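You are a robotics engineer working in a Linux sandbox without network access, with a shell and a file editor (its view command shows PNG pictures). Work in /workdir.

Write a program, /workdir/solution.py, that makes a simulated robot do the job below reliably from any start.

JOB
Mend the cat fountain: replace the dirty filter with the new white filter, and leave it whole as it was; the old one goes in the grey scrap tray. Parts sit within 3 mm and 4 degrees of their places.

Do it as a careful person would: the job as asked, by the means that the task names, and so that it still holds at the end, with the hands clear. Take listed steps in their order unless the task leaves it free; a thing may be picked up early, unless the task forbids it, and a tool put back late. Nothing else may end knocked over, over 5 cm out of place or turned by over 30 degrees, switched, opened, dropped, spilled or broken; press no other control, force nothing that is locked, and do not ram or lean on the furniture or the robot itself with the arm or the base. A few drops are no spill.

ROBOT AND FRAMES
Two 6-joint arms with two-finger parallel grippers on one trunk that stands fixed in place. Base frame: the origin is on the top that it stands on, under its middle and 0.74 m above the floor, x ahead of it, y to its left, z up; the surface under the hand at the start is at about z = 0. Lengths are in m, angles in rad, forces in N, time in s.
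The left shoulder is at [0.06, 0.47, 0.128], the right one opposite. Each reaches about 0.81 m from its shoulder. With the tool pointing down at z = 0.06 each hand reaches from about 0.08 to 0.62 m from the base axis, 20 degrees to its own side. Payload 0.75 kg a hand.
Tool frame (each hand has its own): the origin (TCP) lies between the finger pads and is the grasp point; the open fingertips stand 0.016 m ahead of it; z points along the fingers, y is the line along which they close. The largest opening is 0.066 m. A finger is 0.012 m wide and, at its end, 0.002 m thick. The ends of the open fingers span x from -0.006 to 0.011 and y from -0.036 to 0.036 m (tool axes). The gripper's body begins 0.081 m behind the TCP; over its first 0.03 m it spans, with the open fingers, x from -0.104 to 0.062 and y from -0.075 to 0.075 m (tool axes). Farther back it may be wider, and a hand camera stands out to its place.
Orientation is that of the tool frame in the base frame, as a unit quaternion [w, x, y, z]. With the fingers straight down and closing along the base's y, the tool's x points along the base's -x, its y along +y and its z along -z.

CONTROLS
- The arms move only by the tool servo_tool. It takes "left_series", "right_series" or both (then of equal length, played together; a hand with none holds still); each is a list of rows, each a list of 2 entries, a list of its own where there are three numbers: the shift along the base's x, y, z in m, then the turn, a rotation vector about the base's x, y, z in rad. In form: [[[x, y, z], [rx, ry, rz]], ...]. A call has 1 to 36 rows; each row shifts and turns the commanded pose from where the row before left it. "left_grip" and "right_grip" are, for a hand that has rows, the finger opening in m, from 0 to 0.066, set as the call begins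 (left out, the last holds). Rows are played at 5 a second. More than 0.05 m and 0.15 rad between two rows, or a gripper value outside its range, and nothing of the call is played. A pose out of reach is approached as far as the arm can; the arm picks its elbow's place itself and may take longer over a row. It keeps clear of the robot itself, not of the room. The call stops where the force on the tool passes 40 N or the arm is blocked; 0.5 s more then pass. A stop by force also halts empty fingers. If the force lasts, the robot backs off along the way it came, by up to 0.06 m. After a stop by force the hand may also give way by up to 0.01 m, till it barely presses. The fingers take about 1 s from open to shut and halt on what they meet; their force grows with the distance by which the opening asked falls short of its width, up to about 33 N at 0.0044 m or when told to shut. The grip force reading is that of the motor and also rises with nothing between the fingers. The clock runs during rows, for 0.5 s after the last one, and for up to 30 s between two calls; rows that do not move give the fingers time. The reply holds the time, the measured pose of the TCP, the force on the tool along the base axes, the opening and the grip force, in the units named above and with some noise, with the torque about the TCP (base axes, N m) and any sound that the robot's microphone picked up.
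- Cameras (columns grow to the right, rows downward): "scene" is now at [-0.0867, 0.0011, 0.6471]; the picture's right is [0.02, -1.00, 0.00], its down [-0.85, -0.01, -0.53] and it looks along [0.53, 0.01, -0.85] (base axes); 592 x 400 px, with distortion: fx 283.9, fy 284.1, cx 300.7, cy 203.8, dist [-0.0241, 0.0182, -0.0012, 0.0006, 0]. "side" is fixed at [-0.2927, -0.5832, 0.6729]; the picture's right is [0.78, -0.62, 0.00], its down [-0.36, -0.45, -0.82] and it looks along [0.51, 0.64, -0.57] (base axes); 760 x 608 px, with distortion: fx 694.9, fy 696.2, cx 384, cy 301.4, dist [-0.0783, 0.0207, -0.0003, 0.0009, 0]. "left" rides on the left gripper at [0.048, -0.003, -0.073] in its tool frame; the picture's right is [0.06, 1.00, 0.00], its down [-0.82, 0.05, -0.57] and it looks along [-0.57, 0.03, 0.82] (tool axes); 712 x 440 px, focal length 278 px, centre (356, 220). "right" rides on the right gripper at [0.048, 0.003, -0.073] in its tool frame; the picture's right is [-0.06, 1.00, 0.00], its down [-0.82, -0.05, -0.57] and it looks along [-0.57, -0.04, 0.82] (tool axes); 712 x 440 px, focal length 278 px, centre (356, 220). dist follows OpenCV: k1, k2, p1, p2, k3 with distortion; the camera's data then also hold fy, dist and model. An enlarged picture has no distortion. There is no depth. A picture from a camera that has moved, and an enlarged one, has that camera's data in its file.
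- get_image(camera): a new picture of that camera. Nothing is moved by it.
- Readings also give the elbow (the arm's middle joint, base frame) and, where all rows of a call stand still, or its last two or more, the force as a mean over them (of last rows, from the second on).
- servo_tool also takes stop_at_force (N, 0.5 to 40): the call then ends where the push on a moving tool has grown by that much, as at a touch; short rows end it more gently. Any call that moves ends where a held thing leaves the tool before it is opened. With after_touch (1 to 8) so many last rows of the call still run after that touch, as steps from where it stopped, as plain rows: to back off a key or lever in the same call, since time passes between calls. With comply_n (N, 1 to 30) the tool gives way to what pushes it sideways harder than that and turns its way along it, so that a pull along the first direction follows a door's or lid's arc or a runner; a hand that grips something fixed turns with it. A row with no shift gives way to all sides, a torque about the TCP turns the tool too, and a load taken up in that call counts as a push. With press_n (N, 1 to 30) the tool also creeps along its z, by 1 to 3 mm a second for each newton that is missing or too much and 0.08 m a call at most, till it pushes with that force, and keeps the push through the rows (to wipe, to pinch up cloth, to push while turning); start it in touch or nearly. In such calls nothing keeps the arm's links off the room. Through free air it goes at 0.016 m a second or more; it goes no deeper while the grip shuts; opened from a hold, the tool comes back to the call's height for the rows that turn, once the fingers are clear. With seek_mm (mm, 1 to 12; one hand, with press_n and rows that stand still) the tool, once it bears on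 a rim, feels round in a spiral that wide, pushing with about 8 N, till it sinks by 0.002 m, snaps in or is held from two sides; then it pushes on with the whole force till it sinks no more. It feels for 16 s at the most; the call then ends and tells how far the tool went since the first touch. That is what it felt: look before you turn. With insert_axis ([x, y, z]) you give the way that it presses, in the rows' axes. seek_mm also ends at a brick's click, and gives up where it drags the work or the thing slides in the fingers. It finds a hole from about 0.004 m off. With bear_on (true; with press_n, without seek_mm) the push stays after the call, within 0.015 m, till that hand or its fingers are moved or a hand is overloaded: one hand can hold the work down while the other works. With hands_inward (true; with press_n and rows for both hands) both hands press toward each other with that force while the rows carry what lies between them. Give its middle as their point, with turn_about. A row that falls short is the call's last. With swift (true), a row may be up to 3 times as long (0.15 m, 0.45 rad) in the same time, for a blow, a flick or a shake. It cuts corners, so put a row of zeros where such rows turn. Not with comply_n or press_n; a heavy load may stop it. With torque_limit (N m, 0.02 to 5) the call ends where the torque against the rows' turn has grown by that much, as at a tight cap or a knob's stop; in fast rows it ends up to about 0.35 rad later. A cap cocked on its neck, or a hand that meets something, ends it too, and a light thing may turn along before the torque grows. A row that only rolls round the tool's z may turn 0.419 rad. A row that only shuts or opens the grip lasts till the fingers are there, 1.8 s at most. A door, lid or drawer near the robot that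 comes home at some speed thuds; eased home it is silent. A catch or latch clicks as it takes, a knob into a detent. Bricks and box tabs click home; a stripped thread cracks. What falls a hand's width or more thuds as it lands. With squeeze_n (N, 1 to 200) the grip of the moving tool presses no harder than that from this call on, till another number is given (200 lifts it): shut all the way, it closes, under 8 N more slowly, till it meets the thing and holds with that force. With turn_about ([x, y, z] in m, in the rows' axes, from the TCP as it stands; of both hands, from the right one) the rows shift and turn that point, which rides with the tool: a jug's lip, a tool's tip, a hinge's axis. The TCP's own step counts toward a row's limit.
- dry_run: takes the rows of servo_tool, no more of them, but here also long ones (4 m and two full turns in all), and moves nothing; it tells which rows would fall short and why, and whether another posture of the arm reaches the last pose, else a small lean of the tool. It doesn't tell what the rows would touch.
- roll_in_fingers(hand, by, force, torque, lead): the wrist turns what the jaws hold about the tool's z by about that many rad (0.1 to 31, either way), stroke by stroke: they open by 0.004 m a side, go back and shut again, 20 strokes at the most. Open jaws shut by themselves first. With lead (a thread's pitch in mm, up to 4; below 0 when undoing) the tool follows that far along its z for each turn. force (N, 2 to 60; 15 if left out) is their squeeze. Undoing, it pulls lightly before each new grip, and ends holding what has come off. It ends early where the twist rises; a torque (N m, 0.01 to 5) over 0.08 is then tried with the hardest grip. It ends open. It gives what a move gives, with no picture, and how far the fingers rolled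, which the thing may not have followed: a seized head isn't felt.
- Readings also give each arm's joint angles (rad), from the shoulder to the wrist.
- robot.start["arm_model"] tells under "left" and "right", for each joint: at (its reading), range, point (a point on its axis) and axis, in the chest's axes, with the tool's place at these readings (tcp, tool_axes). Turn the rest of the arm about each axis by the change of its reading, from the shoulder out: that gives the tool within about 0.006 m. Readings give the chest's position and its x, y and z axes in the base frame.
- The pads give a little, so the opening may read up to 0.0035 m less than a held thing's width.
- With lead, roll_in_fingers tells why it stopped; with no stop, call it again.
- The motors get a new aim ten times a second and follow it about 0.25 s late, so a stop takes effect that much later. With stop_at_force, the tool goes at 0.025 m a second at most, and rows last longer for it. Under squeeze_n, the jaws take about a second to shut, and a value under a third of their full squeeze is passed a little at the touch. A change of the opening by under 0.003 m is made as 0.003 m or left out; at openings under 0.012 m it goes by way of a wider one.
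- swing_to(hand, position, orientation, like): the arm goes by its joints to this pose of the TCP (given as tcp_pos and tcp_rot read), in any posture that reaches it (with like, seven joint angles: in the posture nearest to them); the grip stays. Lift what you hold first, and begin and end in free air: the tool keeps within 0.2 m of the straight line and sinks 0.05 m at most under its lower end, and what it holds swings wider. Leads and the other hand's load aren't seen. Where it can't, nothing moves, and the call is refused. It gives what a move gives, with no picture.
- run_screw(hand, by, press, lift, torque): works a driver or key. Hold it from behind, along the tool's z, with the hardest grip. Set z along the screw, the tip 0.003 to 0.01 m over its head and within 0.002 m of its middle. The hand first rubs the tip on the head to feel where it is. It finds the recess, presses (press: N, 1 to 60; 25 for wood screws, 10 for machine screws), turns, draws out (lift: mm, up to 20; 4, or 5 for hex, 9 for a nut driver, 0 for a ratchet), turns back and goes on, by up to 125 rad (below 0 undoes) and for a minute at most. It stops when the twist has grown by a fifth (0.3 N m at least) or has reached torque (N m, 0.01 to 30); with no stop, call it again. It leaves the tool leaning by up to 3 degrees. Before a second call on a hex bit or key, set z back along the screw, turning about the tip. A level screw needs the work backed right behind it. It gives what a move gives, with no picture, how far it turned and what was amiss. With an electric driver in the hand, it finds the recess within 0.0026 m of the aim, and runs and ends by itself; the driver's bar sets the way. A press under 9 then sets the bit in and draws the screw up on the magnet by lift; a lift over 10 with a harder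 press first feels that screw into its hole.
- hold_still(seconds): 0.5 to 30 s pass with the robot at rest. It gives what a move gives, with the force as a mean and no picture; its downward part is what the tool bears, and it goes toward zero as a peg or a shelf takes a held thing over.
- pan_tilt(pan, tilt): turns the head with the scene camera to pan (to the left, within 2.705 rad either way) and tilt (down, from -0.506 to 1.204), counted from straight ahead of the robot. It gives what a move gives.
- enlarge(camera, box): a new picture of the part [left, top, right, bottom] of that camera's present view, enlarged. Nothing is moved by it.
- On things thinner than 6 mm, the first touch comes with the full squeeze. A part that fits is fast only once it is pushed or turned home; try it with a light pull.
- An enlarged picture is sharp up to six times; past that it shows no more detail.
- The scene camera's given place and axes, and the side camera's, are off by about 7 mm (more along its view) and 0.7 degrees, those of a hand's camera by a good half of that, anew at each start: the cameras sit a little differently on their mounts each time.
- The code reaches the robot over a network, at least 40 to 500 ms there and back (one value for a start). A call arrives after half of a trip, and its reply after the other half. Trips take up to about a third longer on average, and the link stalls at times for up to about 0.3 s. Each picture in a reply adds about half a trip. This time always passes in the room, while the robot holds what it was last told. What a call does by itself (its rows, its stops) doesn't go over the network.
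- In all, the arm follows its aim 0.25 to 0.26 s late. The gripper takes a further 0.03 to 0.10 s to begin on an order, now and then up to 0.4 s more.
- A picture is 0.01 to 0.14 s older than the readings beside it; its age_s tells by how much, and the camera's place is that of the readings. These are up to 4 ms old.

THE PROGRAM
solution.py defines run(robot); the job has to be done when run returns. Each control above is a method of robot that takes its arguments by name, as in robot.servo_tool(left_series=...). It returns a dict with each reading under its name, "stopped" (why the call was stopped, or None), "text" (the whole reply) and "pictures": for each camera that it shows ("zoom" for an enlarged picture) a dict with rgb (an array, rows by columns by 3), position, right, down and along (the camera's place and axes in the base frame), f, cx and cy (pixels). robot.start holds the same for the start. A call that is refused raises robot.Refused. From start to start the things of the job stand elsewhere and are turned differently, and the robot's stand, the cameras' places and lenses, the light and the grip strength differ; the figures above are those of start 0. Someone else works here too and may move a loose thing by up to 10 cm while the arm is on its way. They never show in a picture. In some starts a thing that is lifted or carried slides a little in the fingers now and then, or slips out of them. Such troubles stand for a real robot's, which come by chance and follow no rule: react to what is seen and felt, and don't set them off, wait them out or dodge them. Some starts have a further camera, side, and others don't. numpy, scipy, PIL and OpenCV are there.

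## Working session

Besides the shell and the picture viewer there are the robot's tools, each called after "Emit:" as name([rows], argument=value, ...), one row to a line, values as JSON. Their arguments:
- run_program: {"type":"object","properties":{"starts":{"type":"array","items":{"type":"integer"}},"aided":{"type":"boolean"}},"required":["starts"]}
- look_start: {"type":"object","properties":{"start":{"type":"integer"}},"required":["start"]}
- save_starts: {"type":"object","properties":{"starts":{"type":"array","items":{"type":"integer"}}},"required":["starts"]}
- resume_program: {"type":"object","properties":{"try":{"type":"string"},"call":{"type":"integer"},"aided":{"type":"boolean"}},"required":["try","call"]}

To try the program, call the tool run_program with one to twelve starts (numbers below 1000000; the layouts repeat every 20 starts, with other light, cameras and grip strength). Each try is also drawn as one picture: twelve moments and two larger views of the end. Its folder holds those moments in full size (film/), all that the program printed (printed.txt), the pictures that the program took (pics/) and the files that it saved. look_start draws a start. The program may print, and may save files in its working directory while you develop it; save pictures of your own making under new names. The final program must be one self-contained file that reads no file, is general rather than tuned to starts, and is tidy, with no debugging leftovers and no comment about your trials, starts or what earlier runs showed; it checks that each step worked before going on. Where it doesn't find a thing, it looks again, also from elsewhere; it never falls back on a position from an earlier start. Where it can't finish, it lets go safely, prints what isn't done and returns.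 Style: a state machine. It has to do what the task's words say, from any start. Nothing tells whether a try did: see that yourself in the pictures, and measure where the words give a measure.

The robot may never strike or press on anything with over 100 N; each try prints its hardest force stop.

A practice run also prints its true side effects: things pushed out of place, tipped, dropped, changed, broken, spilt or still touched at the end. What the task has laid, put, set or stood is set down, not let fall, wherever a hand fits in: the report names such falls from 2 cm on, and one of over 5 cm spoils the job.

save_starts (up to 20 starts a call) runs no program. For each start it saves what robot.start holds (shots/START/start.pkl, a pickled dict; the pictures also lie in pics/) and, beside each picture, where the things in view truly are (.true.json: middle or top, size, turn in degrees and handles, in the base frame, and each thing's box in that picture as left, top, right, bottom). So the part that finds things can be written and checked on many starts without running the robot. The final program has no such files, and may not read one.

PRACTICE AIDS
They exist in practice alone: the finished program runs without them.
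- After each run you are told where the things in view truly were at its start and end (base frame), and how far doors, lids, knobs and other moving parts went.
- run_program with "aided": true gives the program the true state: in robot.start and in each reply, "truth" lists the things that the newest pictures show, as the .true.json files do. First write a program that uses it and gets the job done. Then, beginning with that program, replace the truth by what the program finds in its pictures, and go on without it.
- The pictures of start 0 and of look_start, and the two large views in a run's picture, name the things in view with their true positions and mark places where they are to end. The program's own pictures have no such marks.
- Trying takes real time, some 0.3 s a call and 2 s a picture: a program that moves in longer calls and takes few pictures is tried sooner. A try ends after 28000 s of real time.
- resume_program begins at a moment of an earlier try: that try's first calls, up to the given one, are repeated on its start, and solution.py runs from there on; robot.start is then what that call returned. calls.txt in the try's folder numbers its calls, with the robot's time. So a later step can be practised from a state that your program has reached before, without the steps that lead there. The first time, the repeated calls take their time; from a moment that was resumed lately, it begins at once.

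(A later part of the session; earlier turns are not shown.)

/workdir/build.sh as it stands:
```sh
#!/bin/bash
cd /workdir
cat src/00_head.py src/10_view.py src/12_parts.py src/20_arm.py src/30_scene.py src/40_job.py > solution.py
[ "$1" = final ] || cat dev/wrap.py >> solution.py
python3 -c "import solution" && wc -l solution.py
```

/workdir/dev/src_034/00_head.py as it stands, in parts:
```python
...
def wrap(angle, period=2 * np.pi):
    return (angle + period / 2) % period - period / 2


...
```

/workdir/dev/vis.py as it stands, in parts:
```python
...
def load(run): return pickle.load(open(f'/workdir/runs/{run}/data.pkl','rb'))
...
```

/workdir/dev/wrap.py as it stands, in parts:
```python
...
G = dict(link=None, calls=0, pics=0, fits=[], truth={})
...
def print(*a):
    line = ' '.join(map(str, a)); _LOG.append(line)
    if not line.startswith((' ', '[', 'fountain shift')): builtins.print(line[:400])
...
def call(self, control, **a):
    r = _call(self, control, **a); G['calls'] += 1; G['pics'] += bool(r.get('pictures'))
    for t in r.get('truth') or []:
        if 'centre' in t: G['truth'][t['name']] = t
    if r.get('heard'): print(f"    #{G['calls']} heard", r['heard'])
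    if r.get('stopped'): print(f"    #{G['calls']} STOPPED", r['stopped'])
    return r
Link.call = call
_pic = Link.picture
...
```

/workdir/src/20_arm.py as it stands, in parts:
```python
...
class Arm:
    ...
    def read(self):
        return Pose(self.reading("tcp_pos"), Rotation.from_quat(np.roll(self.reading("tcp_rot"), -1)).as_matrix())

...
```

Emit:
run_program(starts=[300,301,302,303,304,305,306,307,308,309,310,311])

```text
start 300: the program ran to its end; ended at 628 s after 410 calls; force stops 0; side effects: none; picture: runs/041_start300/film.png
truly, at the start (base frame, m): fountain tank middle [0.243, 0.066, 0.064], turned -91.0 degrees; white filter middle [0.285, 0.265, 0.016], turned -62.0 degrees; teal dish middle [0.243, 0.066, 0.098], turned -91.0 degrees; daisy spout middle [0.243, 0.066, 0.131], turned -91.0 degrees; scrap top [0.286, -0.25, 0.004], turned -90.0 degrees; grey scrap tray middle [0.286, -0.25, 0.018], turned -90.0 degrees; leaflet middle [0.536, 0.062, 0.133], turned -91.0 degrees
truly, at the end (base frame, m): fountain tank middle [0.243, 0.065, 0.064], turned -91.0 degrees; white filter middle [0.243, 0.064, 0.069], turned -91.0 degrees; teal dish middle [0.243, 0.065, 0.098], turned -90.0 degrees; daisy spout middle [0.243, 0.065, 0.131], turned -93.0 degrees; dirty filter middle [0.28, -0.246, 0.02], turned -110.0 degrees; scrap top [0.286, -0.25, 0.004], turned -90.0 degrees; grey scrap tray middle [0.286, -0.25, 0.018], turned -90.0 degrees
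LIFT: the left arm stopped in row 5 (left hand): the held thing left the tool; the commanded pose is now the measured one
The fountain is whole with the white filter in it, and the dirty one is in the scrap tray.

start 301: the program ran to its end; ended at 649 s after 384 calls; force stops 0; side effects: none; picture: runs/041_start301/film.png
truly, at the start (base frame, m): fountain tank middle [0.264, 0.022, 0.064], turned -86.0 degrees; white filter middle [0.267, 0.262, 0.016], turned -94.0 degrees; teal dish middle [0.264, 0.022, 0.098], turned -86.0 degrees; daisy spout middle [0.264, 0.022, 0.131], turned -86.0 degrees; scrap top [0.321, -0.286, 0.004], turned -90.0 degrees; grey scrap tray middle [0.321, -0.286, 0.018], turned -90.0 degrees; leaflet middle [0.557, 0.041, 0.133], turned -86.0 degrees
truly, at the end (base frame, m): fountain tank middle [0.262, 0.02, 0.064], turned -88.0 degrees; white filter middle [0.263, 0.02, 0.069], turned -87.0 degrees; teal dish middle [0.262, 0.021, 0.098], turned -87.0 degrees; daisy spout middle [0.262, 0.02, 0.131], turned -90.0 degrees; dirty filter middle [0.319, -0.283, 0.02], turned -118.0 degrees; scrap top [0.321, -0.286, 0.004], turned -90.0 degrees; grey scrap tray middle [0.321, -0.286, 0.018], turned -90.0 degrees
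The fountain is whole with the white filter in it, and the dirty one is in the scrap tray.

start 302: the program ran to its end; ended at 631 s after 383 calls; force stops 0; side effects: none; picture: runs/041_start302/film.png
truly, at the start (base frame, m): fountain tank middle [0.286, 0.013, 0.064], turned -100.0 degrees; white filter middle [0.286, 0.26, 0.016], turned -125.0 degrees; teal dish middle [0.286, 0.013, 0.098], turned -100.0 degrees; daisy spout middle [0.286, 0.013, 0.131], turned -100.0 degrees; scrap top [0.321, -0.286, 0.004], turned -90.0 degrees; grey scrap tray middle [0.321, -0.286, 0.018], turned -90.0 degrees; leaflet middle [0.575, -0.04, 0.133], turned -100.0 degrees
truly, at the end (base frame, m): fountain tank middle [0.285, 0.011, 0.064], turned -101.0 degrees; white filter middle [0.286, 0.01, 0.069], turned -162.0 degrees; teal dish middle [0.285, 0.01, 0.098], turned -102.0 degrees; daisy spout middle [0.285, 0.011, 0.131], turned -101.0 degrees; dirty filter middle [0.322, -0.283, 0.02], turned -130.0 degrees; scrap top [0.321, -0.286, 0.004], turned -90.0 degrees; grey scrap tray middle [0.321, -0.286, 0.018], turned -90.0 degrees
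The fountain is whole with the white filter in it, and the dirty one is in the scrap tray.

start 303: the program ran to its end; ended at 569 s after 391 calls; force stops 0; side effects: none; picture: runs/041_start303/film.png
truly, at the start (base frame, m): fountain tank middle [0.187, 0.108, 0.064], turned -99.0 degrees; white filter middle [0.288, 0.334, 0.016], turned -92.0 degrees; teal dish middle [0.187, 0.108, 0.098], turned -99.0 degrees; daisy spout middle [0.187, 0.108, 0.131], turned -99.0 degrees; scrap top [0.25, -0.215, 0.004], turned -90.0 degrees; leaflet middle [0.477, 0.06, 0.133], turned -99.0 degrees; grey scrap tray middle [0.25, -0.215, 0.018], turned -90.0 degrees
truly, at the end (base frame, m): fountain tank middle [0.187, 0.107, 0.064], turned -100.0 degrees; white filter middle [0.188, 0.107, 0.069], turned -159.0 degrees; teal dish middle [0.188, 0.107, 0.098], turned -99.0 degrees; daisy spout middle [0.187, 0.107, 0.131], turned -101.0 degrees; dirty filter middle [0.254, -0.217, 0.02], turned -123.0 degrees; scrap top [0.251, -0.215, 0.004], turned -90.0 degrees; grey scrap tray middle [0.251, -0.215, 0.018], turned -90.0 degrees
The fountain is whole with the white filter in it, and the dirty one is in the scrap tray.

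start 304: the program ran to its end; ended at 545 s after 383 calls; force stops 0; side effects: none; picture: runs/041_start304/film.png
truly, at the start (base frame, m): fountain tank middle [0.23, -0.004, 0.064], turned -98.0 degrees; white filter middle [0.323, 0.201, 0.016], turned -98.0 degrees; teal dish middle [0.23, -0.004, 0.098], turned -98.0 degrees; daisy spout middle [0.23, -0.004, 0.131], turned -98.0 degrees; scrap top [0.25, -0.286, 0.004], turned -90.0 degrees; grey scrap tray middle [0.25, -0.286, 0.018], turned -90.0 degrees; leaflet middle [0.521, -0.044, 0.133], turned -98.0 degrees
truly, at the end (base frame, m): fountain tank middle [0.23, -0.004, 0.064], turned -98.0 degrees; white filter middle [0.23, -0.003, 0.069], turned -97.0 degrees; teal dish middle [0.229, -0.004, 0.098], turned -96.0 degrees; daisy spout middle [0.23, -0.004, 0.131], turned -96.0 degrees; dirty filter middle [0.252, -0.282, 0.02], turned -118.0 degrees; scrap top [0.25, -0.286, 0.004], turned -90.0 degrees; grey scrap tray middle [0.25, -0.286, 0.018], turned -90.0 degrees
The fountain is whole with the white filter in it, and the dirty one is in the scrap tray.

start 305: the program ran to its end; ended at 572 s after 385 calls; force stops 0; side effects: none; picture: runs/041_start305/film.png
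truly, at the start (base frame, m): fountain tank middle [0.312, -0.001, 0.064], turned -92.0 degrees; white filter middle [0.283, 0.241, 0.016], turned -94.0 degrees; teal dish middle [0.312, -0.001, 0.098], turned -92.0 degrees; daisy spout middle [0.312, -0.001, 0.131], turned -92.0 degrees; scrap top [0.321, -0.286, 0.004], turned -90.0 degrees; grey scrap tray middle [0.321, -0.286, 0.018], turned -90.0 degrees; leaflet middle [0.605, -0.014, 0.133], turned -92.0 degrees
truly, at the end (base frame, m): fountain tank middle [0.312, -0.001, 0.064], turned -92.0 degrees; white filter middle [0.311, -0.001, 0.069], turned -93.0 degrees; teal dish middle [0.311, -0.001, 0.098], turned -92.0 degrees; daisy spout middle [0.312, -0.001, 0.131], turned -93.0 degrees; dirty filter middle [0.329, -0.292, 0.02], turned -120.0 degrees; scrap top [0.321, -0.286, 0.004], turned -90.0 degrees; grey scrap tray middle [0.321, -0.286, 0.018], turned -90.0 degrees
The fountain is whole with the white filter in it, and the dirty one is in the scrap tray.

start 306: the program ran to its end; ended at 545 s after 376 calls; force stops 0; side effects: none; picture: runs/041_start306/film.png
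truly, at the start (base frame, m): fountain tank middle [0.257, 0.085, 0.064], turned -89.0 degrees; white filter middle [0.33, 0.322, 0.016], turned -82.0 degrees; teal dish middle [0.257, 0.085, 0.098], turned -89.0 degrees; daisy spout middle [0.257, 0.085, 0.131], turned -89.0 degrees; scrap top [0.321, -0.215, 0.004], turned -90.0 degrees; grey scrap tray middle [0.321, -0.215, 0.018], turned -90.0 degrees; leaflet middle [0.55, 0.092, 0.133], turned -89.0 degrees
truly, at the end (base frame, m): fountain tank middle [0.257, 0.085, 0.064], turned -89.0 degrees; white filter middle [0.257, 0.084, 0.069], turned -89.0 degrees; teal dish middle [0.257, 0.084, 0.098], turned -88.0 degrees; daisy spout middle [0.257, 0.085, 0.131], turned -88.0 degrees; dirty filter middle [0.32, -0.21, 0.02], turned -110.0 degrees; scrap top [0.321, -0.215, 0.004], turned -90.0 degrees; grey scrap tray middle [0.321, -0.215, 0.018], turned -90.0 degrees
The fountain is whole with the white filter in it, and the dirty one is in the scrap tray.

start 307: the program ran to its end; ended at 626 s after 409 calls; force stops 0; side effects: none; picture: runs/041_start307/film.png
truly, at the start (base frame, m): fountain tank middle [0.22, 0.06, 0.064], turned -81.0 degrees; white filter middle [0.15, 0.297, 0.016], turned -76.0 degrees; teal dish middle [0.22, 0.06, 0.098], turned -81.0 degrees; daisy spout middle [0.22, 0.06, 0.131], turned -81.0 degrees; scrap top [0.25, -0.215, 0.004], turned -90.0 degrees; grey scrap tray middle [0.25, -0.215, 0.018], turned -90.0 degrees; leaflet middle [0.51, 0.107, 0.133], turned -81.0 degrees
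truly, at the end (base frame, m): fountain tank middle [0.221, 0.061, 0.064], turned -80.0 degrees; white filter middle [0.221, 0.062, 0.069], turned -80.0 degrees; teal dish middle [0.222, 0.061, 0.098], turned -79.0 degrees; daisy spout middle [0.221, 0.061, 0.131], turned -81.0 degrees; dirty filter middle [0.25, -0.214, 0.02], turned -105.0 degrees; scrap top [0.25, -0.215, 0.004], turned -90.0 degrees; grey scrap tray middle [0.25, -0.215, 0.018], turned -90.0 degrees; leaflet middle [0.51, 0.107, 0.133], turned -81.0 degrees
TAKE: the white filter is not where it was
The fountain is whole with the white filter in it, and the dirty one is in the scrap tray.

start 308: the program ran to its end; ended at 580 s after 378 calls; force stops 0; side effects: none; picture: runs/041_start308/film.png
truly, at the start (base frame, m): fountain tank middle [0.216, -0.113, 0.064], turned -85.0 degrees; white filter middle [0.142, 0.1, 0.016], turned -112.0 degrees; teal dish middle [0.216, -0.113, 0.098], turned -85.0 degrees; daisy spout middle [0.216, -0.113, 0.131], turned -85.0 degrees; scrap top [0.286, -0.392, 0.004], turned -90.0 degrees; grey scrap tray middle [0.286, -0.392, 0.018], turned -90.0 degrees; leaflet middle [0.508, -0.087, 0.133], turned -85.0 degrees
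truly, at the end (base frame, m): fountain tank middle [0.216, -0.115, 0.064], turned -86.0 degrees; white filter middle [0.217, -0.115, 0.069], turned -86.0 degrees; teal dish middle [0.217, -0.115, 0.098], turned -87.0 degrees; daisy spout middle [0.216, -0.115, 0.131], turned -86.0 degrees; dirty filter middle [0.287, -0.394, 0.02], turned -137.0 degrees; scrap top [0.286, -0.392, 0.004], turned -90.0 degrees; grey scrap tray middle [0.286, -0.392, 0.018], turned -90.0 degrees
The fountain is whole with the white filter in it, and the dirty one is in the scrap tray.

start 309: the program ran to its end; ended at 654 s after 460 calls; force stops 0; side effects: none; picture: runs/041_start309/film.png
truly, at the start (base frame, m): fountain tank middle [0.226, 0.179, 0.064], turned -91.0 degrees; white filter middle [0.276, 0.326, 0.016], turned -90.0 degrees; teal dish middle [0.226, 0.179, 0.098], turned -91.0 degrees; daisy spout middle [0.226, 0.179, 0.131], turned -91.0 degrees; scrap top [0.286, -0.179, 0.004], turned -90.0 degrees; leaflet middle [0.52, 0.175, 0.133], turned -91.0 degrees; grey scrap tray middle [0.286, -0.179, 0.018], turned -90.0 degrees
truly, at the end (base frame, m): fountain tank middle [0.227, 0.179, 0.064], turned -91.0 degrees; white filter middle [0.227, 0.178, 0.069], turned -151.0 degrees; teal dish middle [0.227, 0.178, 0.098], turned -89.0 degrees; daisy spout middle [0.227, 0.179, 0.131], turned -91.0 degrees; dirty filter middle [0.286, -0.177, 0.02], turned -133.0 degrees; scrap top [0.286, -0.179, 0.004], turned -90.0 degrees; grey scrap tray middle [0.286, -0.179, 0.018], turned -90.0 degrees; leaflet middle [0.52, 0.175, 0.133], turned -91.0 degrees
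TAKE: the white filter is not where it was
The fountain is whole with the white filter in it, and the dirty one is in the scrap tray.

start 310: the program ran to its end; ended at 609 s after 375 calls; force stops 0; side effects: none; picture: runs/041_start310/film.png
truly, at the start (base frame, m): fountain tank middle [0.242, -0.02, 0.064], turned -76.0 degrees; white filter middle [0.311, 0.219, 0.016], turned -90.0 degrees; teal dish middle [0.242, -0.02, 0.098], turned -76.0 degrees; daisy spout middle [0.242, -0.02, 0.131], turned -76.0 degrees; scrap top [0.321, -0.286, 0.004], turned -90.0 degrees; leaflet middle [0.527, 0.049, 0.133], turned -76.0 degrees; grey scrap tray middle [0.321, -0.286, 0.018], turned -90.0 degrees
truly, at the end (base frame, m): fountain tank middle [0.242, -0.02, 0.064], turned -76.0 degrees; white filter middle [0.241, -0.021, 0.069], turned -140.0 degrees; teal dish middle [0.242, -0.021, 0.098], turned -75.0 degrees; daisy spout middle [0.242, -0.02, 0.131], turned -75.0 degrees; dirty filter middle [0.32, -0.284, 0.02], turned -108.0 degrees; scrap top [0.321, -0.286, 0.004], turned -90.0 degrees; grey scrap tray middle [0.321, -0.286, 0.018], turned -90.0 degrees
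The fountain is whole with the white filter in it, and the dirty one is in the scrap tray.

start 311: the program ran to its end; ended at 730 s after 381 calls; force stops 0; side effects: none; picture: runs/041_start311/film.png
truly, at the start (base frame, m): fountain tank middle [0.231, -0.06, 0.064], turned -81.0 degrees; white filter middle [0.255, 0.217, 0.016], turned -79.0 degrees; teal dish middle [0.231, -0.06, 0.098], turned -81.0 degrees; daisy spout middle [0.231, -0.06, 0.131], turned -81.0 degrees; scrap top [0.286, -0.321, 0.004], turned -90.0 degrees; leaflet middle [0.521, -0.015, 0.133], turned -81.0 degrees; grey scrap tray middle [0.286, -0.321, 0.018], turned -90.0 degrees
truly, at the end (base frame, m): fountain tank middle [0.231, -0.058, 0.064], turned -80.0 degrees; white filter middle [0.232, -0.059, 0.069], turned -80.0 degrees; teal dish middle [0.232, -0.057, 0.098], turned -80.0 degrees; daisy spout middle [0.231, -0.058, 0.131], turned -80.0 degrees; dirty filter middle [0.288, -0.319, 0.02], turned -111.0 degrees; scrap top [0.286, -0.321, 0.004], turned -90.0 degrees; grey scrap tray middle [0.286, -0.321, 0.018], turned -90.0 degrees
The fountain is whole with the white filter in it, and the dirty one is in the scrap tray.
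```

```bash
cd /workdir; cmp solution.py dev/final_041.py && echo same
```

```text
same
```

View /workdir/runs/041_start300/film.png

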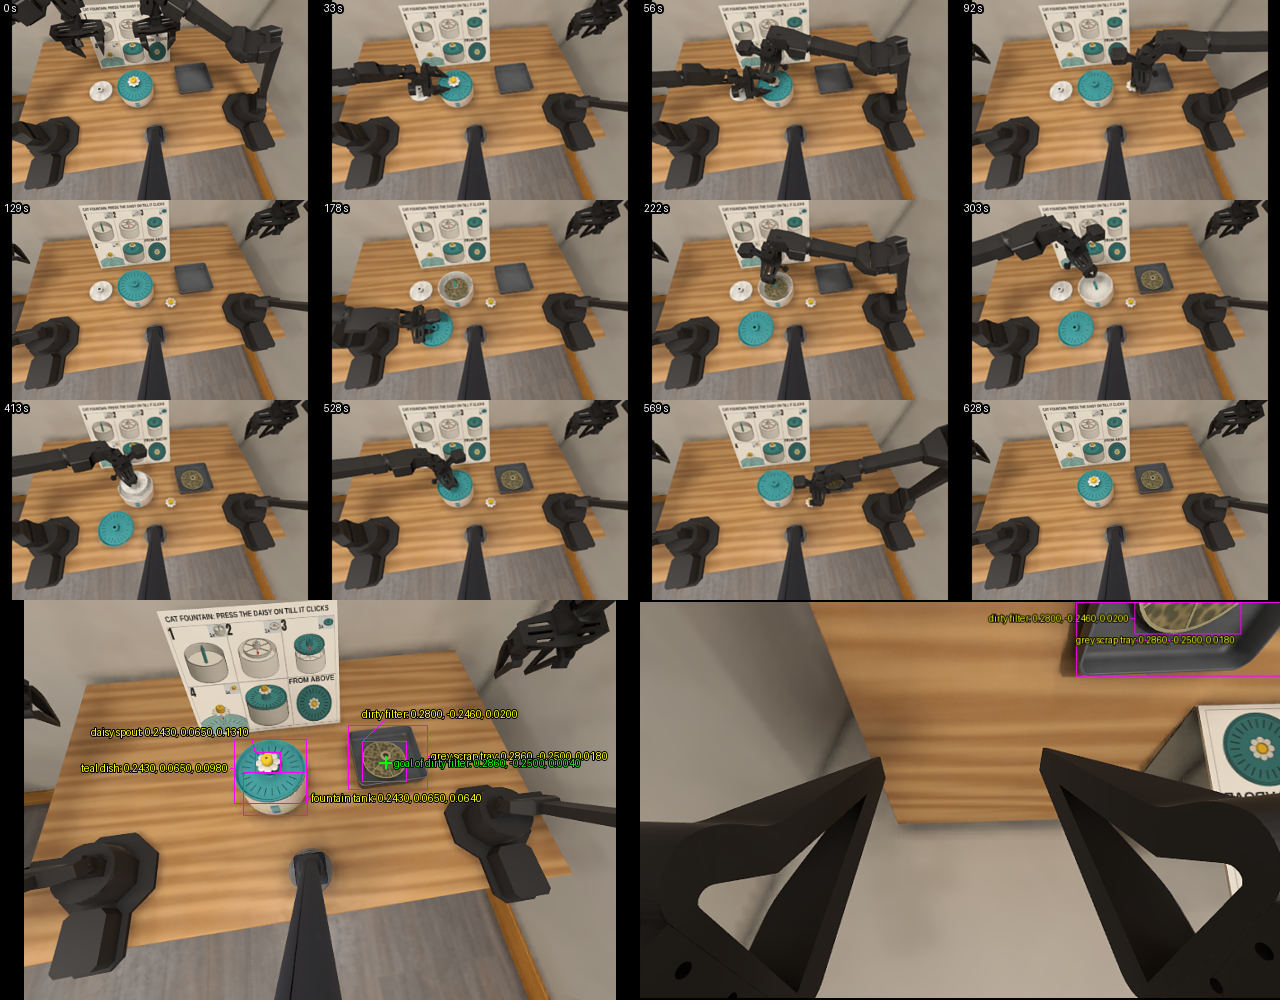

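Emit:
run_program(starts=[312,313,314,315,316,317,318,319,320,321,322,323])

```text
start 312: the program ran to its end; ended at 647 s after 431 calls; force stops 0; side effects: none; picture: runs/042_start312/film.png
truly, at the start (base frame, m): fountain tank middle [0.22, 0.151, 0.064], turned -93.0 degrees; white filter middle [0.187, 0.347, 0.016], turned -106.0 degrees; teal dish middle [0.22, 0.151, 0.098], turned -93.0 degrees; daisy spout middle [0.22, 0.151, 0.131], turned -93.0 degrees; scrap top [0.286, -0.179, 0.004], turned -90.0 degrees; grey scrap tray middle [0.286, -0.179, 0.018], turned -90.0 degrees; leaflet middle [0.513, 0.138, 0.133], turned -93.0 degrees
truly, at the end (base frame, m): fountain tank middle [0.219, 0.153, 0.064], turned -92.0 degrees; white filter middle [0.219, 0.152, 0.069], turned -152.0 degrees; teal dish middle [0.219, 0.152, 0.098], turned -93.0 degrees; daisy spout middle [0.219, 0.153, 0.131], turned -92.0 degrees; dirty filter middle [0.281, -0.171, 0.02], turned -94.0 degrees; scrap top [0.286, -0.179, 0.004], turned -90.0 degrees; grey scrap tray middle [0.286, -0.179, 0.018], turned -90.0 degrees; leaflet middle [0.516, 0.138, 0.133], turned -92.0 degrees
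The fountain is whole with the white filter in it, and the dirty one is in the scrap tray.

start 313: the program ran to its end; ended at 544 s after 378 calls; force stops 0; side effects: none; picture: runs/042_start313/film.png
truly, at the start (base frame, m): fountain tank middle [0.215, 0.086, 0.064], turned -99.0 degrees; white filter middle [0.304, 0.263, 0.016], turned -83.0 degrees; teal dish middle [0.215, 0.086, 0.098], turned -99.0 degrees; daisy spout middle [0.215, 0.086, 0.131], turned -99.0 degrees; scrap top [0.321, -0.286, 0.004], turned -90.0 degrees; leaflet middle [0.506, 0.043, 0.133], turned -99.0 degrees; grey scrap tray middle [0.321, -0.286, 0.018], turned -90.0 degrees
truly, at the end (base frame, m): fountain tank middle [0.215, 0.086, 0.064], turned -99.0 degrees; white filter middle [0.216, 0.086, 0.069], turned -97.0 degrees; teal dish middle [0.216, 0.086, 0.098], turned -98.0 degrees; daisy spout middle [0.215, 0.086, 0.131], turned -99.0 degrees; dirty filter middle [0.322, -0.283, 0.02], turned -137.0 degrees; scrap top [0.321, -0.286, 0.004], turned -90.0 degrees; grey scrap tray middle [0.321, -0.286, 0.018], turned -90.0 degrees
The fountain is whole with the white filter in it, and the dirty one is in the scrap tray.

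start 314: the program ran to its end; ended at 618 s after 380 calls; force stops 0; side effects: none; picture: runs/042_start314/film.png
truly, at the start (base frame, m): fountain tank middle [0.26, 0.063, 0.064], turned -92.0 degrees; white filter middle [0.19, 0.283, 0.016], turned -76.0 degrees; teal dish middle [0.26, 0.063, 0.098], turned -92.0 degrees; daisy spout middle [0.26, 0.063, 0.131], turned -92.0 degrees; scrap top [0.321, -0.215, 0.004], turned -90.0 degrees; grey scrap tray middle [0.321, -0.215, 0.018], turned -90.0 degrees; leaflet middle [0.554, 0.05, 0.133], turned -92.0 degrees
truly, at the end (base frame, m): fountain tank middle [0.26, 0.062, 0.064], turned -93.0 degrees; white filter middle [0.26, 0.062, 0.069], turned -93.0 degrees; teal dish middle [0.26, 0.062, 0.098], turned -93.0 degrees; daisy spout middle [0.26, 0.062, 0.131], turned -94.0 degrees; dirty filter middle [0.322, -0.214, 0.02], turned -117.0 degrees; scrap top [0.321, -0.215, 0.004], turned -90.0 degrees; grey scrap tray middle [0.321, -0.215, 0.018], turned -90.0 degrees
The fountain is whole with the white filter in it, and the dirty one is in the scrap tray.

start 315: the program ran to its end; ended at 564 s after 389 calls; force stops 0; side effects: none; picture: runs/042_start315/film.png
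truly, at the start (base frame, m): fountain tank middle [0.258, 0.048, 0.064], turned -99.0 degrees; white filter middle [0.311, 0.219, 0.016], turned -90.0 degrees; teal dish middle [0.258, 0.048, 0.098], turned -99.0 degrees; daisy spout middle [0.258, 0.048, 0.131], turned -99.0 degrees; scrap top [0.321, -0.286, 0.004], turned -90.0 degrees; leaflet middle [0.548, 0.004, 0.133], turned -99.0 degrees; grey scrap tray middle [0.321, -0.286, 0.018], turned -90.0 degrees
truly, at the end (base frame, m): fountain tank middle [0.257, 0.047, 0.064], turned -99.0 degrees; white filter middle [0.258, 0.047, 0.069], turned -98.0 degrees; teal dish middle [0.258, 0.048, 0.098], turned -98.0 degrees; daisy spout middle [0.257, 0.047, 0.131], turned -100.0 degrees; dirty filter middle [0.319, -0.283, 0.02], turned -128.0 degrees; scrap top [0.321, -0.286, 0.004], turned -90.0 degrees; grey scrap tray middle [0.321, -0.286, 0.018], turned -90.0 degrees
The fountain is whole with the white filter in it, and the dirty one is in the scrap tray.

start 316: the program ran to its end; ended at 657 s after 390 calls; force stops 0; side effects: none; picture: runs/042_start316/film.png
truly, at the start (base frame, m): fountain tank middle [0.189, 0.073, 0.064], turned -104.0 degrees; white filter middle [0.272, 0.237, 0.016], turned -75.0 degrees; teal dish middle [0.189, 0.073, 0.098], turned -104.0 degrees; daisy spout middle [0.189, 0.073, 0.131], turned -104.0 degrees; scrap top [0.25, -0.286, 0.004], turned -90.0 degrees; leaflet middle [0.474, 0.004, 0.133], turned -104.0 degrees; grey scrap tray middle [0.25, -0.286, 0.018], turned -90.0 degrees
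truly, at the end (base frame, m): fountain tank middle [0.189, 0.071, 0.064], turned -105.0 degrees; white filter middle [0.189, 0.07, 0.069], turned -104.0 degrees; teal dish middle [0.189, 0.071, 0.098], turned -104.0 degrees; daisy spout middle [0.189, 0.071, 0.131], turned -104.0 degrees; dirty filter middle [0.248, -0.283, 0.02], turned -135.0 degrees; scrap top [0.25, -0.286, 0.004], turned -90.0 degrees; grey scrap tray middle [0.25, -0.286, 0.018], turned -90.0 degrees
The fountain is whole with the white filter in it, and the dirty one is in the scrap tray.

start 317: the program ran to its end; ended at 550 s after 384 calls; force stops 0; side effects: none; picture: runs/042_start317/film.png
truly, at the start (base frame, m): fountain tank middle [0.259, 0.024, 0.064], turned -78.0 degrees; white filter middle [0.26, 0.252, 0.016], turned -123.0 degrees; teal dish middle [0.259, 0.024, 0.098], turned -78.0 degrees; daisy spout middle [0.259, 0.024, 0.131], turned -78.0 degrees; scrap top [0.321, -0.286, 0.004], turned -90.0 degrees; leaflet middle [0.547, 0.083, 0.133], turned -78.0 degrees; grey scrap tray middle [0.321, -0.286, 0.018], turned -90.0 degrees
truly, at the end (base frame, m): fountain tank middle [0.259, 0.027, 0.064], turned -77.0 degrees; white filter middle [0.259, 0.027, 0.069], turned -137.0 degrees; teal dish middle [0.259, 0.028, 0.098], turned -78.0 degrees; daisy spout middle [0.259, 0.027, 0.131], turned -77.0 degrees; dirty filter middle [0.322, -0.283, 0.02], turned -113.0 degrees; scrap top [0.321, -0.286, 0.004], turned -90.0 degrees; grey scrap tray middle [0.321, -0.286, 0.018], turned -90.0 degrees
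The fountain is whole with the white filter in it, and the dirty one is in the scrap tray.

start 318: the program ran to its end; ended at 588 s after 390 calls; force stops 0; side effects: none; picture: runs/042_start318/film.png
truly, at the start (base frame, m): fountain tank middle [0.284, -0.003, 0.064], turned -92.0 degrees; white filter middle [0.281, 0.258, 0.016], turned -57.0 degrees; teal dish middle [0.284, -0.003, 0.098], turned -92.0 degrees; daisy spout middle [0.284, -0.003, 0.131], turned -92.0 degrees; scrap top [0.321, -0.286, 0.004], turned -90.0 degrees; grey scrap tray middle [0.321, -0.286, 0.018], turned -90.0 degrees; leaflet middle [0.577, -0.013, 0.133], turned -92.0 degrees
truly, at the end (base frame, m): fountain tank middle [0.283, -0.006, 0.064], turned -94.0 degrees; white filter middle [0.282, -0.006, 0.069], turned -94.0 degrees; teal dish middle [0.283, -0.006, 0.098], turned -92.0 degrees; daisy spout middle [0.283, -0.006, 0.131], turned -93.0 degrees; dirty filter middle [0.322, -0.283, 0.02], turned -121.0 degrees; scrap top [0.321, -0.286, 0.004], turned -90.0 degrees; grey scrap tray middle [0.321, -0.286, 0.018], turned -90.0 degrees
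The fountain is whole with the white filter in it, and the dirty one is in the scrap tray.

start 319: the program ran to its end; ended at 853 s after 557 calls; force stops 0; side effects: none; picture: runs/042_start319/film.png
truly, at the start (base frame, m): fountain tank middle [0.25, -0.08, 0.064], turned -81.0 degrees; white filter middle [0.142, 0.118, 0.016], turned -80.0 degrees; teal dish middle [0.25, -0.08, 0.098], turned -81.0 degrees; daisy spout middle [0.25, -0.08, 0.131], turned -81.0 degrees; scrap top [0.286, -0.392, 0.004], turned -90.0 degrees; grey scrap tray middle [0.286, -0.392, 0.018], turned -90.0 degrees; leaflet middle [0.54, -0.036, 0.133], turned -81.0 degrees
truly, at the end (base frame, m): fountain tank middle [0.25, -0.08, 0.064], turned -81.0 degrees; white filter middle [0.25, -0.079, 0.069], turned -81.0 degrees; teal dish middle [0.25, -0.079, 0.098], turned -95.0 degrees; daisy spout middle [0.25, -0.08, 0.131], turned -83.0 degrees; dirty filter middle [0.285, -0.389, 0.02], turned -126.0 degrees; scrap top [0.286, -0.392, 0.004], turned -90.0 degrees; grey scrap tray middle [0.286, -0.392, 0.018], turned -90.0 degrees
RELEASE: the white filter does not sit right
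LIFT: the left arm stopped in row 11 (left hand): the held thing left the tool; the commanded pose is now the measured one
LIFT: the right arm stopped in row 6 (right hand): the held thing left the tool; the commanded pose is now the measured one
The fountain is whole with the white filter in it, and the dirty one is in the scrap tray.

start 320: the program ran to its end; ended at 682 s after 382 calls; force stops 0; side effects: none; picture: runs/042_start320/film.png
truly, at the start (base frame, m): fountain tank middle [0.243, 0.066, 0.064], turned -91.0 degrees; white filter middle [0.285, 0.265, 0.016], turned -62.0 degrees; teal dish middle [0.243, 0.066, 0.098], turned -91.0 degrees; daisy spout middle [0.243, 0.066, 0.131], turned -91.0 degrees; scrap top [0.286, -0.25, 0.004], turned -90.0 degrees; leaflet middle [0.536, 0.062, 0.133], turned -91.0 degrees; grey scrap tray middle [0.286, -0.25, 0.018], turned -90.0 degrees
truly, at the end (base frame, m): fountain tank middle [0.243, 0.066, 0.064], turned -91.0 degrees; white filter middle [0.243, 0.065, 0.069], turned -91.0 degrees; teal dish middle [0.243, 0.066, 0.098], turned -90.0 degrees; daisy spout middle [0.243, 0.066, 0.131], turned -92.0 degrees; dirty filter middle [0.282, -0.244, 0.02], turned -109.0 degrees; scrap top [0.286, -0.25, 0.004], turned -90.0 degrees; grey scrap tray middle [0.286, -0.25, 0.018], turned -90.0 degrees
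The fountain is whole with the white filter in it, and the dirty one is in the scrap tray.

start 321: the program ran to its end; ended at 736 s after 393 calls; force stops 0; side effects: none; picture: runs/042_start321/film.png
truly, at the start (base frame, m): fountain tank middle [0.264, 0.022, 0.064], turned -86.0 degrees; white filter middle [0.267, 0.262, 0.016], turned -94.0 degrees; teal dish middle [0.264, 0.022, 0.098], turned -86.0 degrees; daisy spout middle [0.264, 0.022, 0.131], turned -86.0 degrees; scrap top [0.321, -0.286, 0.004], turned -90.0 degrees; leaflet middle [0.557, 0.041, 0.133], turned -86.0 degrees; grey scrap tray middle [0.321, -0.286, 0.018], turned -90.0 degrees
truly, at the end (base frame, m): fountain tank middle [0.264, 0.022, 0.064], turned -86.0 degrees; white filter middle [0.264, 0.023, 0.069], turned -86.0 degrees; teal dish middle [0.263, 0.023, 0.098], turned -86.0 degrees; daisy spout middle [0.264, 0.022, 0.131], turned -88.0 degrees; dirty filter middle [0.324, -0.287, 0.02], turned -116.0 degrees; scrap top [0.321, -0.286, 0.004], turned -90.0 degrees; grey scrap tray middle [0.321, -0.286, 0.018], turned -90.0 degrees
The fountain is whole with the white filter in it, and the dirty one is in the scrap tray.

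start 322: the program ran to its end; ended at 618 s after 388 calls; force stops 0; side effects: none; picture: runs/042_start322/film.png
truly, at the start (base frame, m): fountain tank middle [0.286, 0.013, 0.064], turned -100.0 degrees; white filter middle [0.286, 0.26, 0.016], turned -125.0 degrees; teal dish middle [0.286, 0.013, 0.098], turned -100.0 degrees; daisy spout middle [0.286, 0.013, 0.131], turned -100.0 degrees; scrap top [0.321, -0.286, 0.004], turned -90.0 degrees; grey scrap tray middle [0.321, -0.286, 0.018], turned -90.0 degrees; leaflet middle [0.575, -0.04, 0.133], turned -100.0 degrees
truly, at the end (base frame, m): fountain tank middle [0.286, 0.012, 0.064], turned -101.0 degrees; white filter middle [0.285, 0.012, 0.069], turned -162.0 degrees; teal dish middle [0.285, 0.012, 0.098], turned -103.0 degrees; daisy spout middle [0.286, 0.012, 0.131], turned -100.0 degrees; dirty filter middle [0.322, -0.285, 0.02], turned -129.0 degrees; scrap top [0.321, -0.286, 0.004], turned -90.0 degrees; grey scrap tray middle [0.321, -0.286, 0.018], turned -90.0 degrees
The fountain is whole with the white filter in it, and the dirty one is in the scrap tray.

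start 323: the program ran to its end; ended at 543 s after 373 calls; force stops 0; side effects: none; picture: runs/042_start323/film.png
truly, at the start (base frame, m): fountain tank middle [0.187, 0.108, 0.064], turned -99.0 degrees; white filter middle [0.288, 0.334, 0.016], turned -92.0 degrees; teal dish middle [0.187, 0.108, 0.098], turned -99.0 degrees; daisy spout middle [0.187, 0.108, 0.131], turned -99.0 degrees; scrap top [0.25, -0.215, 0.004], turned -90.0 degrees; grey scrap tray middle [0.25, -0.215, 0.018], turned -90.0 degrees; leaflet middle [0.477, 0.06, 0.133], turned -99.0 degrees
truly, at the end (base frame, m): fountain tank middle [0.188, 0.108, 0.064], turned -99.0 degrees; white filter middle [0.188, 0.108, 0.069], turned -158.0 degrees; teal dish middle [0.188, 0.108, 0.098], turned -115.0 degrees; daisy spout middle [0.188, 0.108, 0.131], turned -100.0 degrees; dirty filter middle [0.249, -0.212, 0.02], turned -119.0 degrees; scrap top [0.251, -0.215, 0.004], turned -90.0 degrees; grey scrap tray middle [0.251, -0.215, 0.018], turned -90.0 degrees
The fountain is whole with the white filter in it, and the dirty one is in the scrap tray.
```

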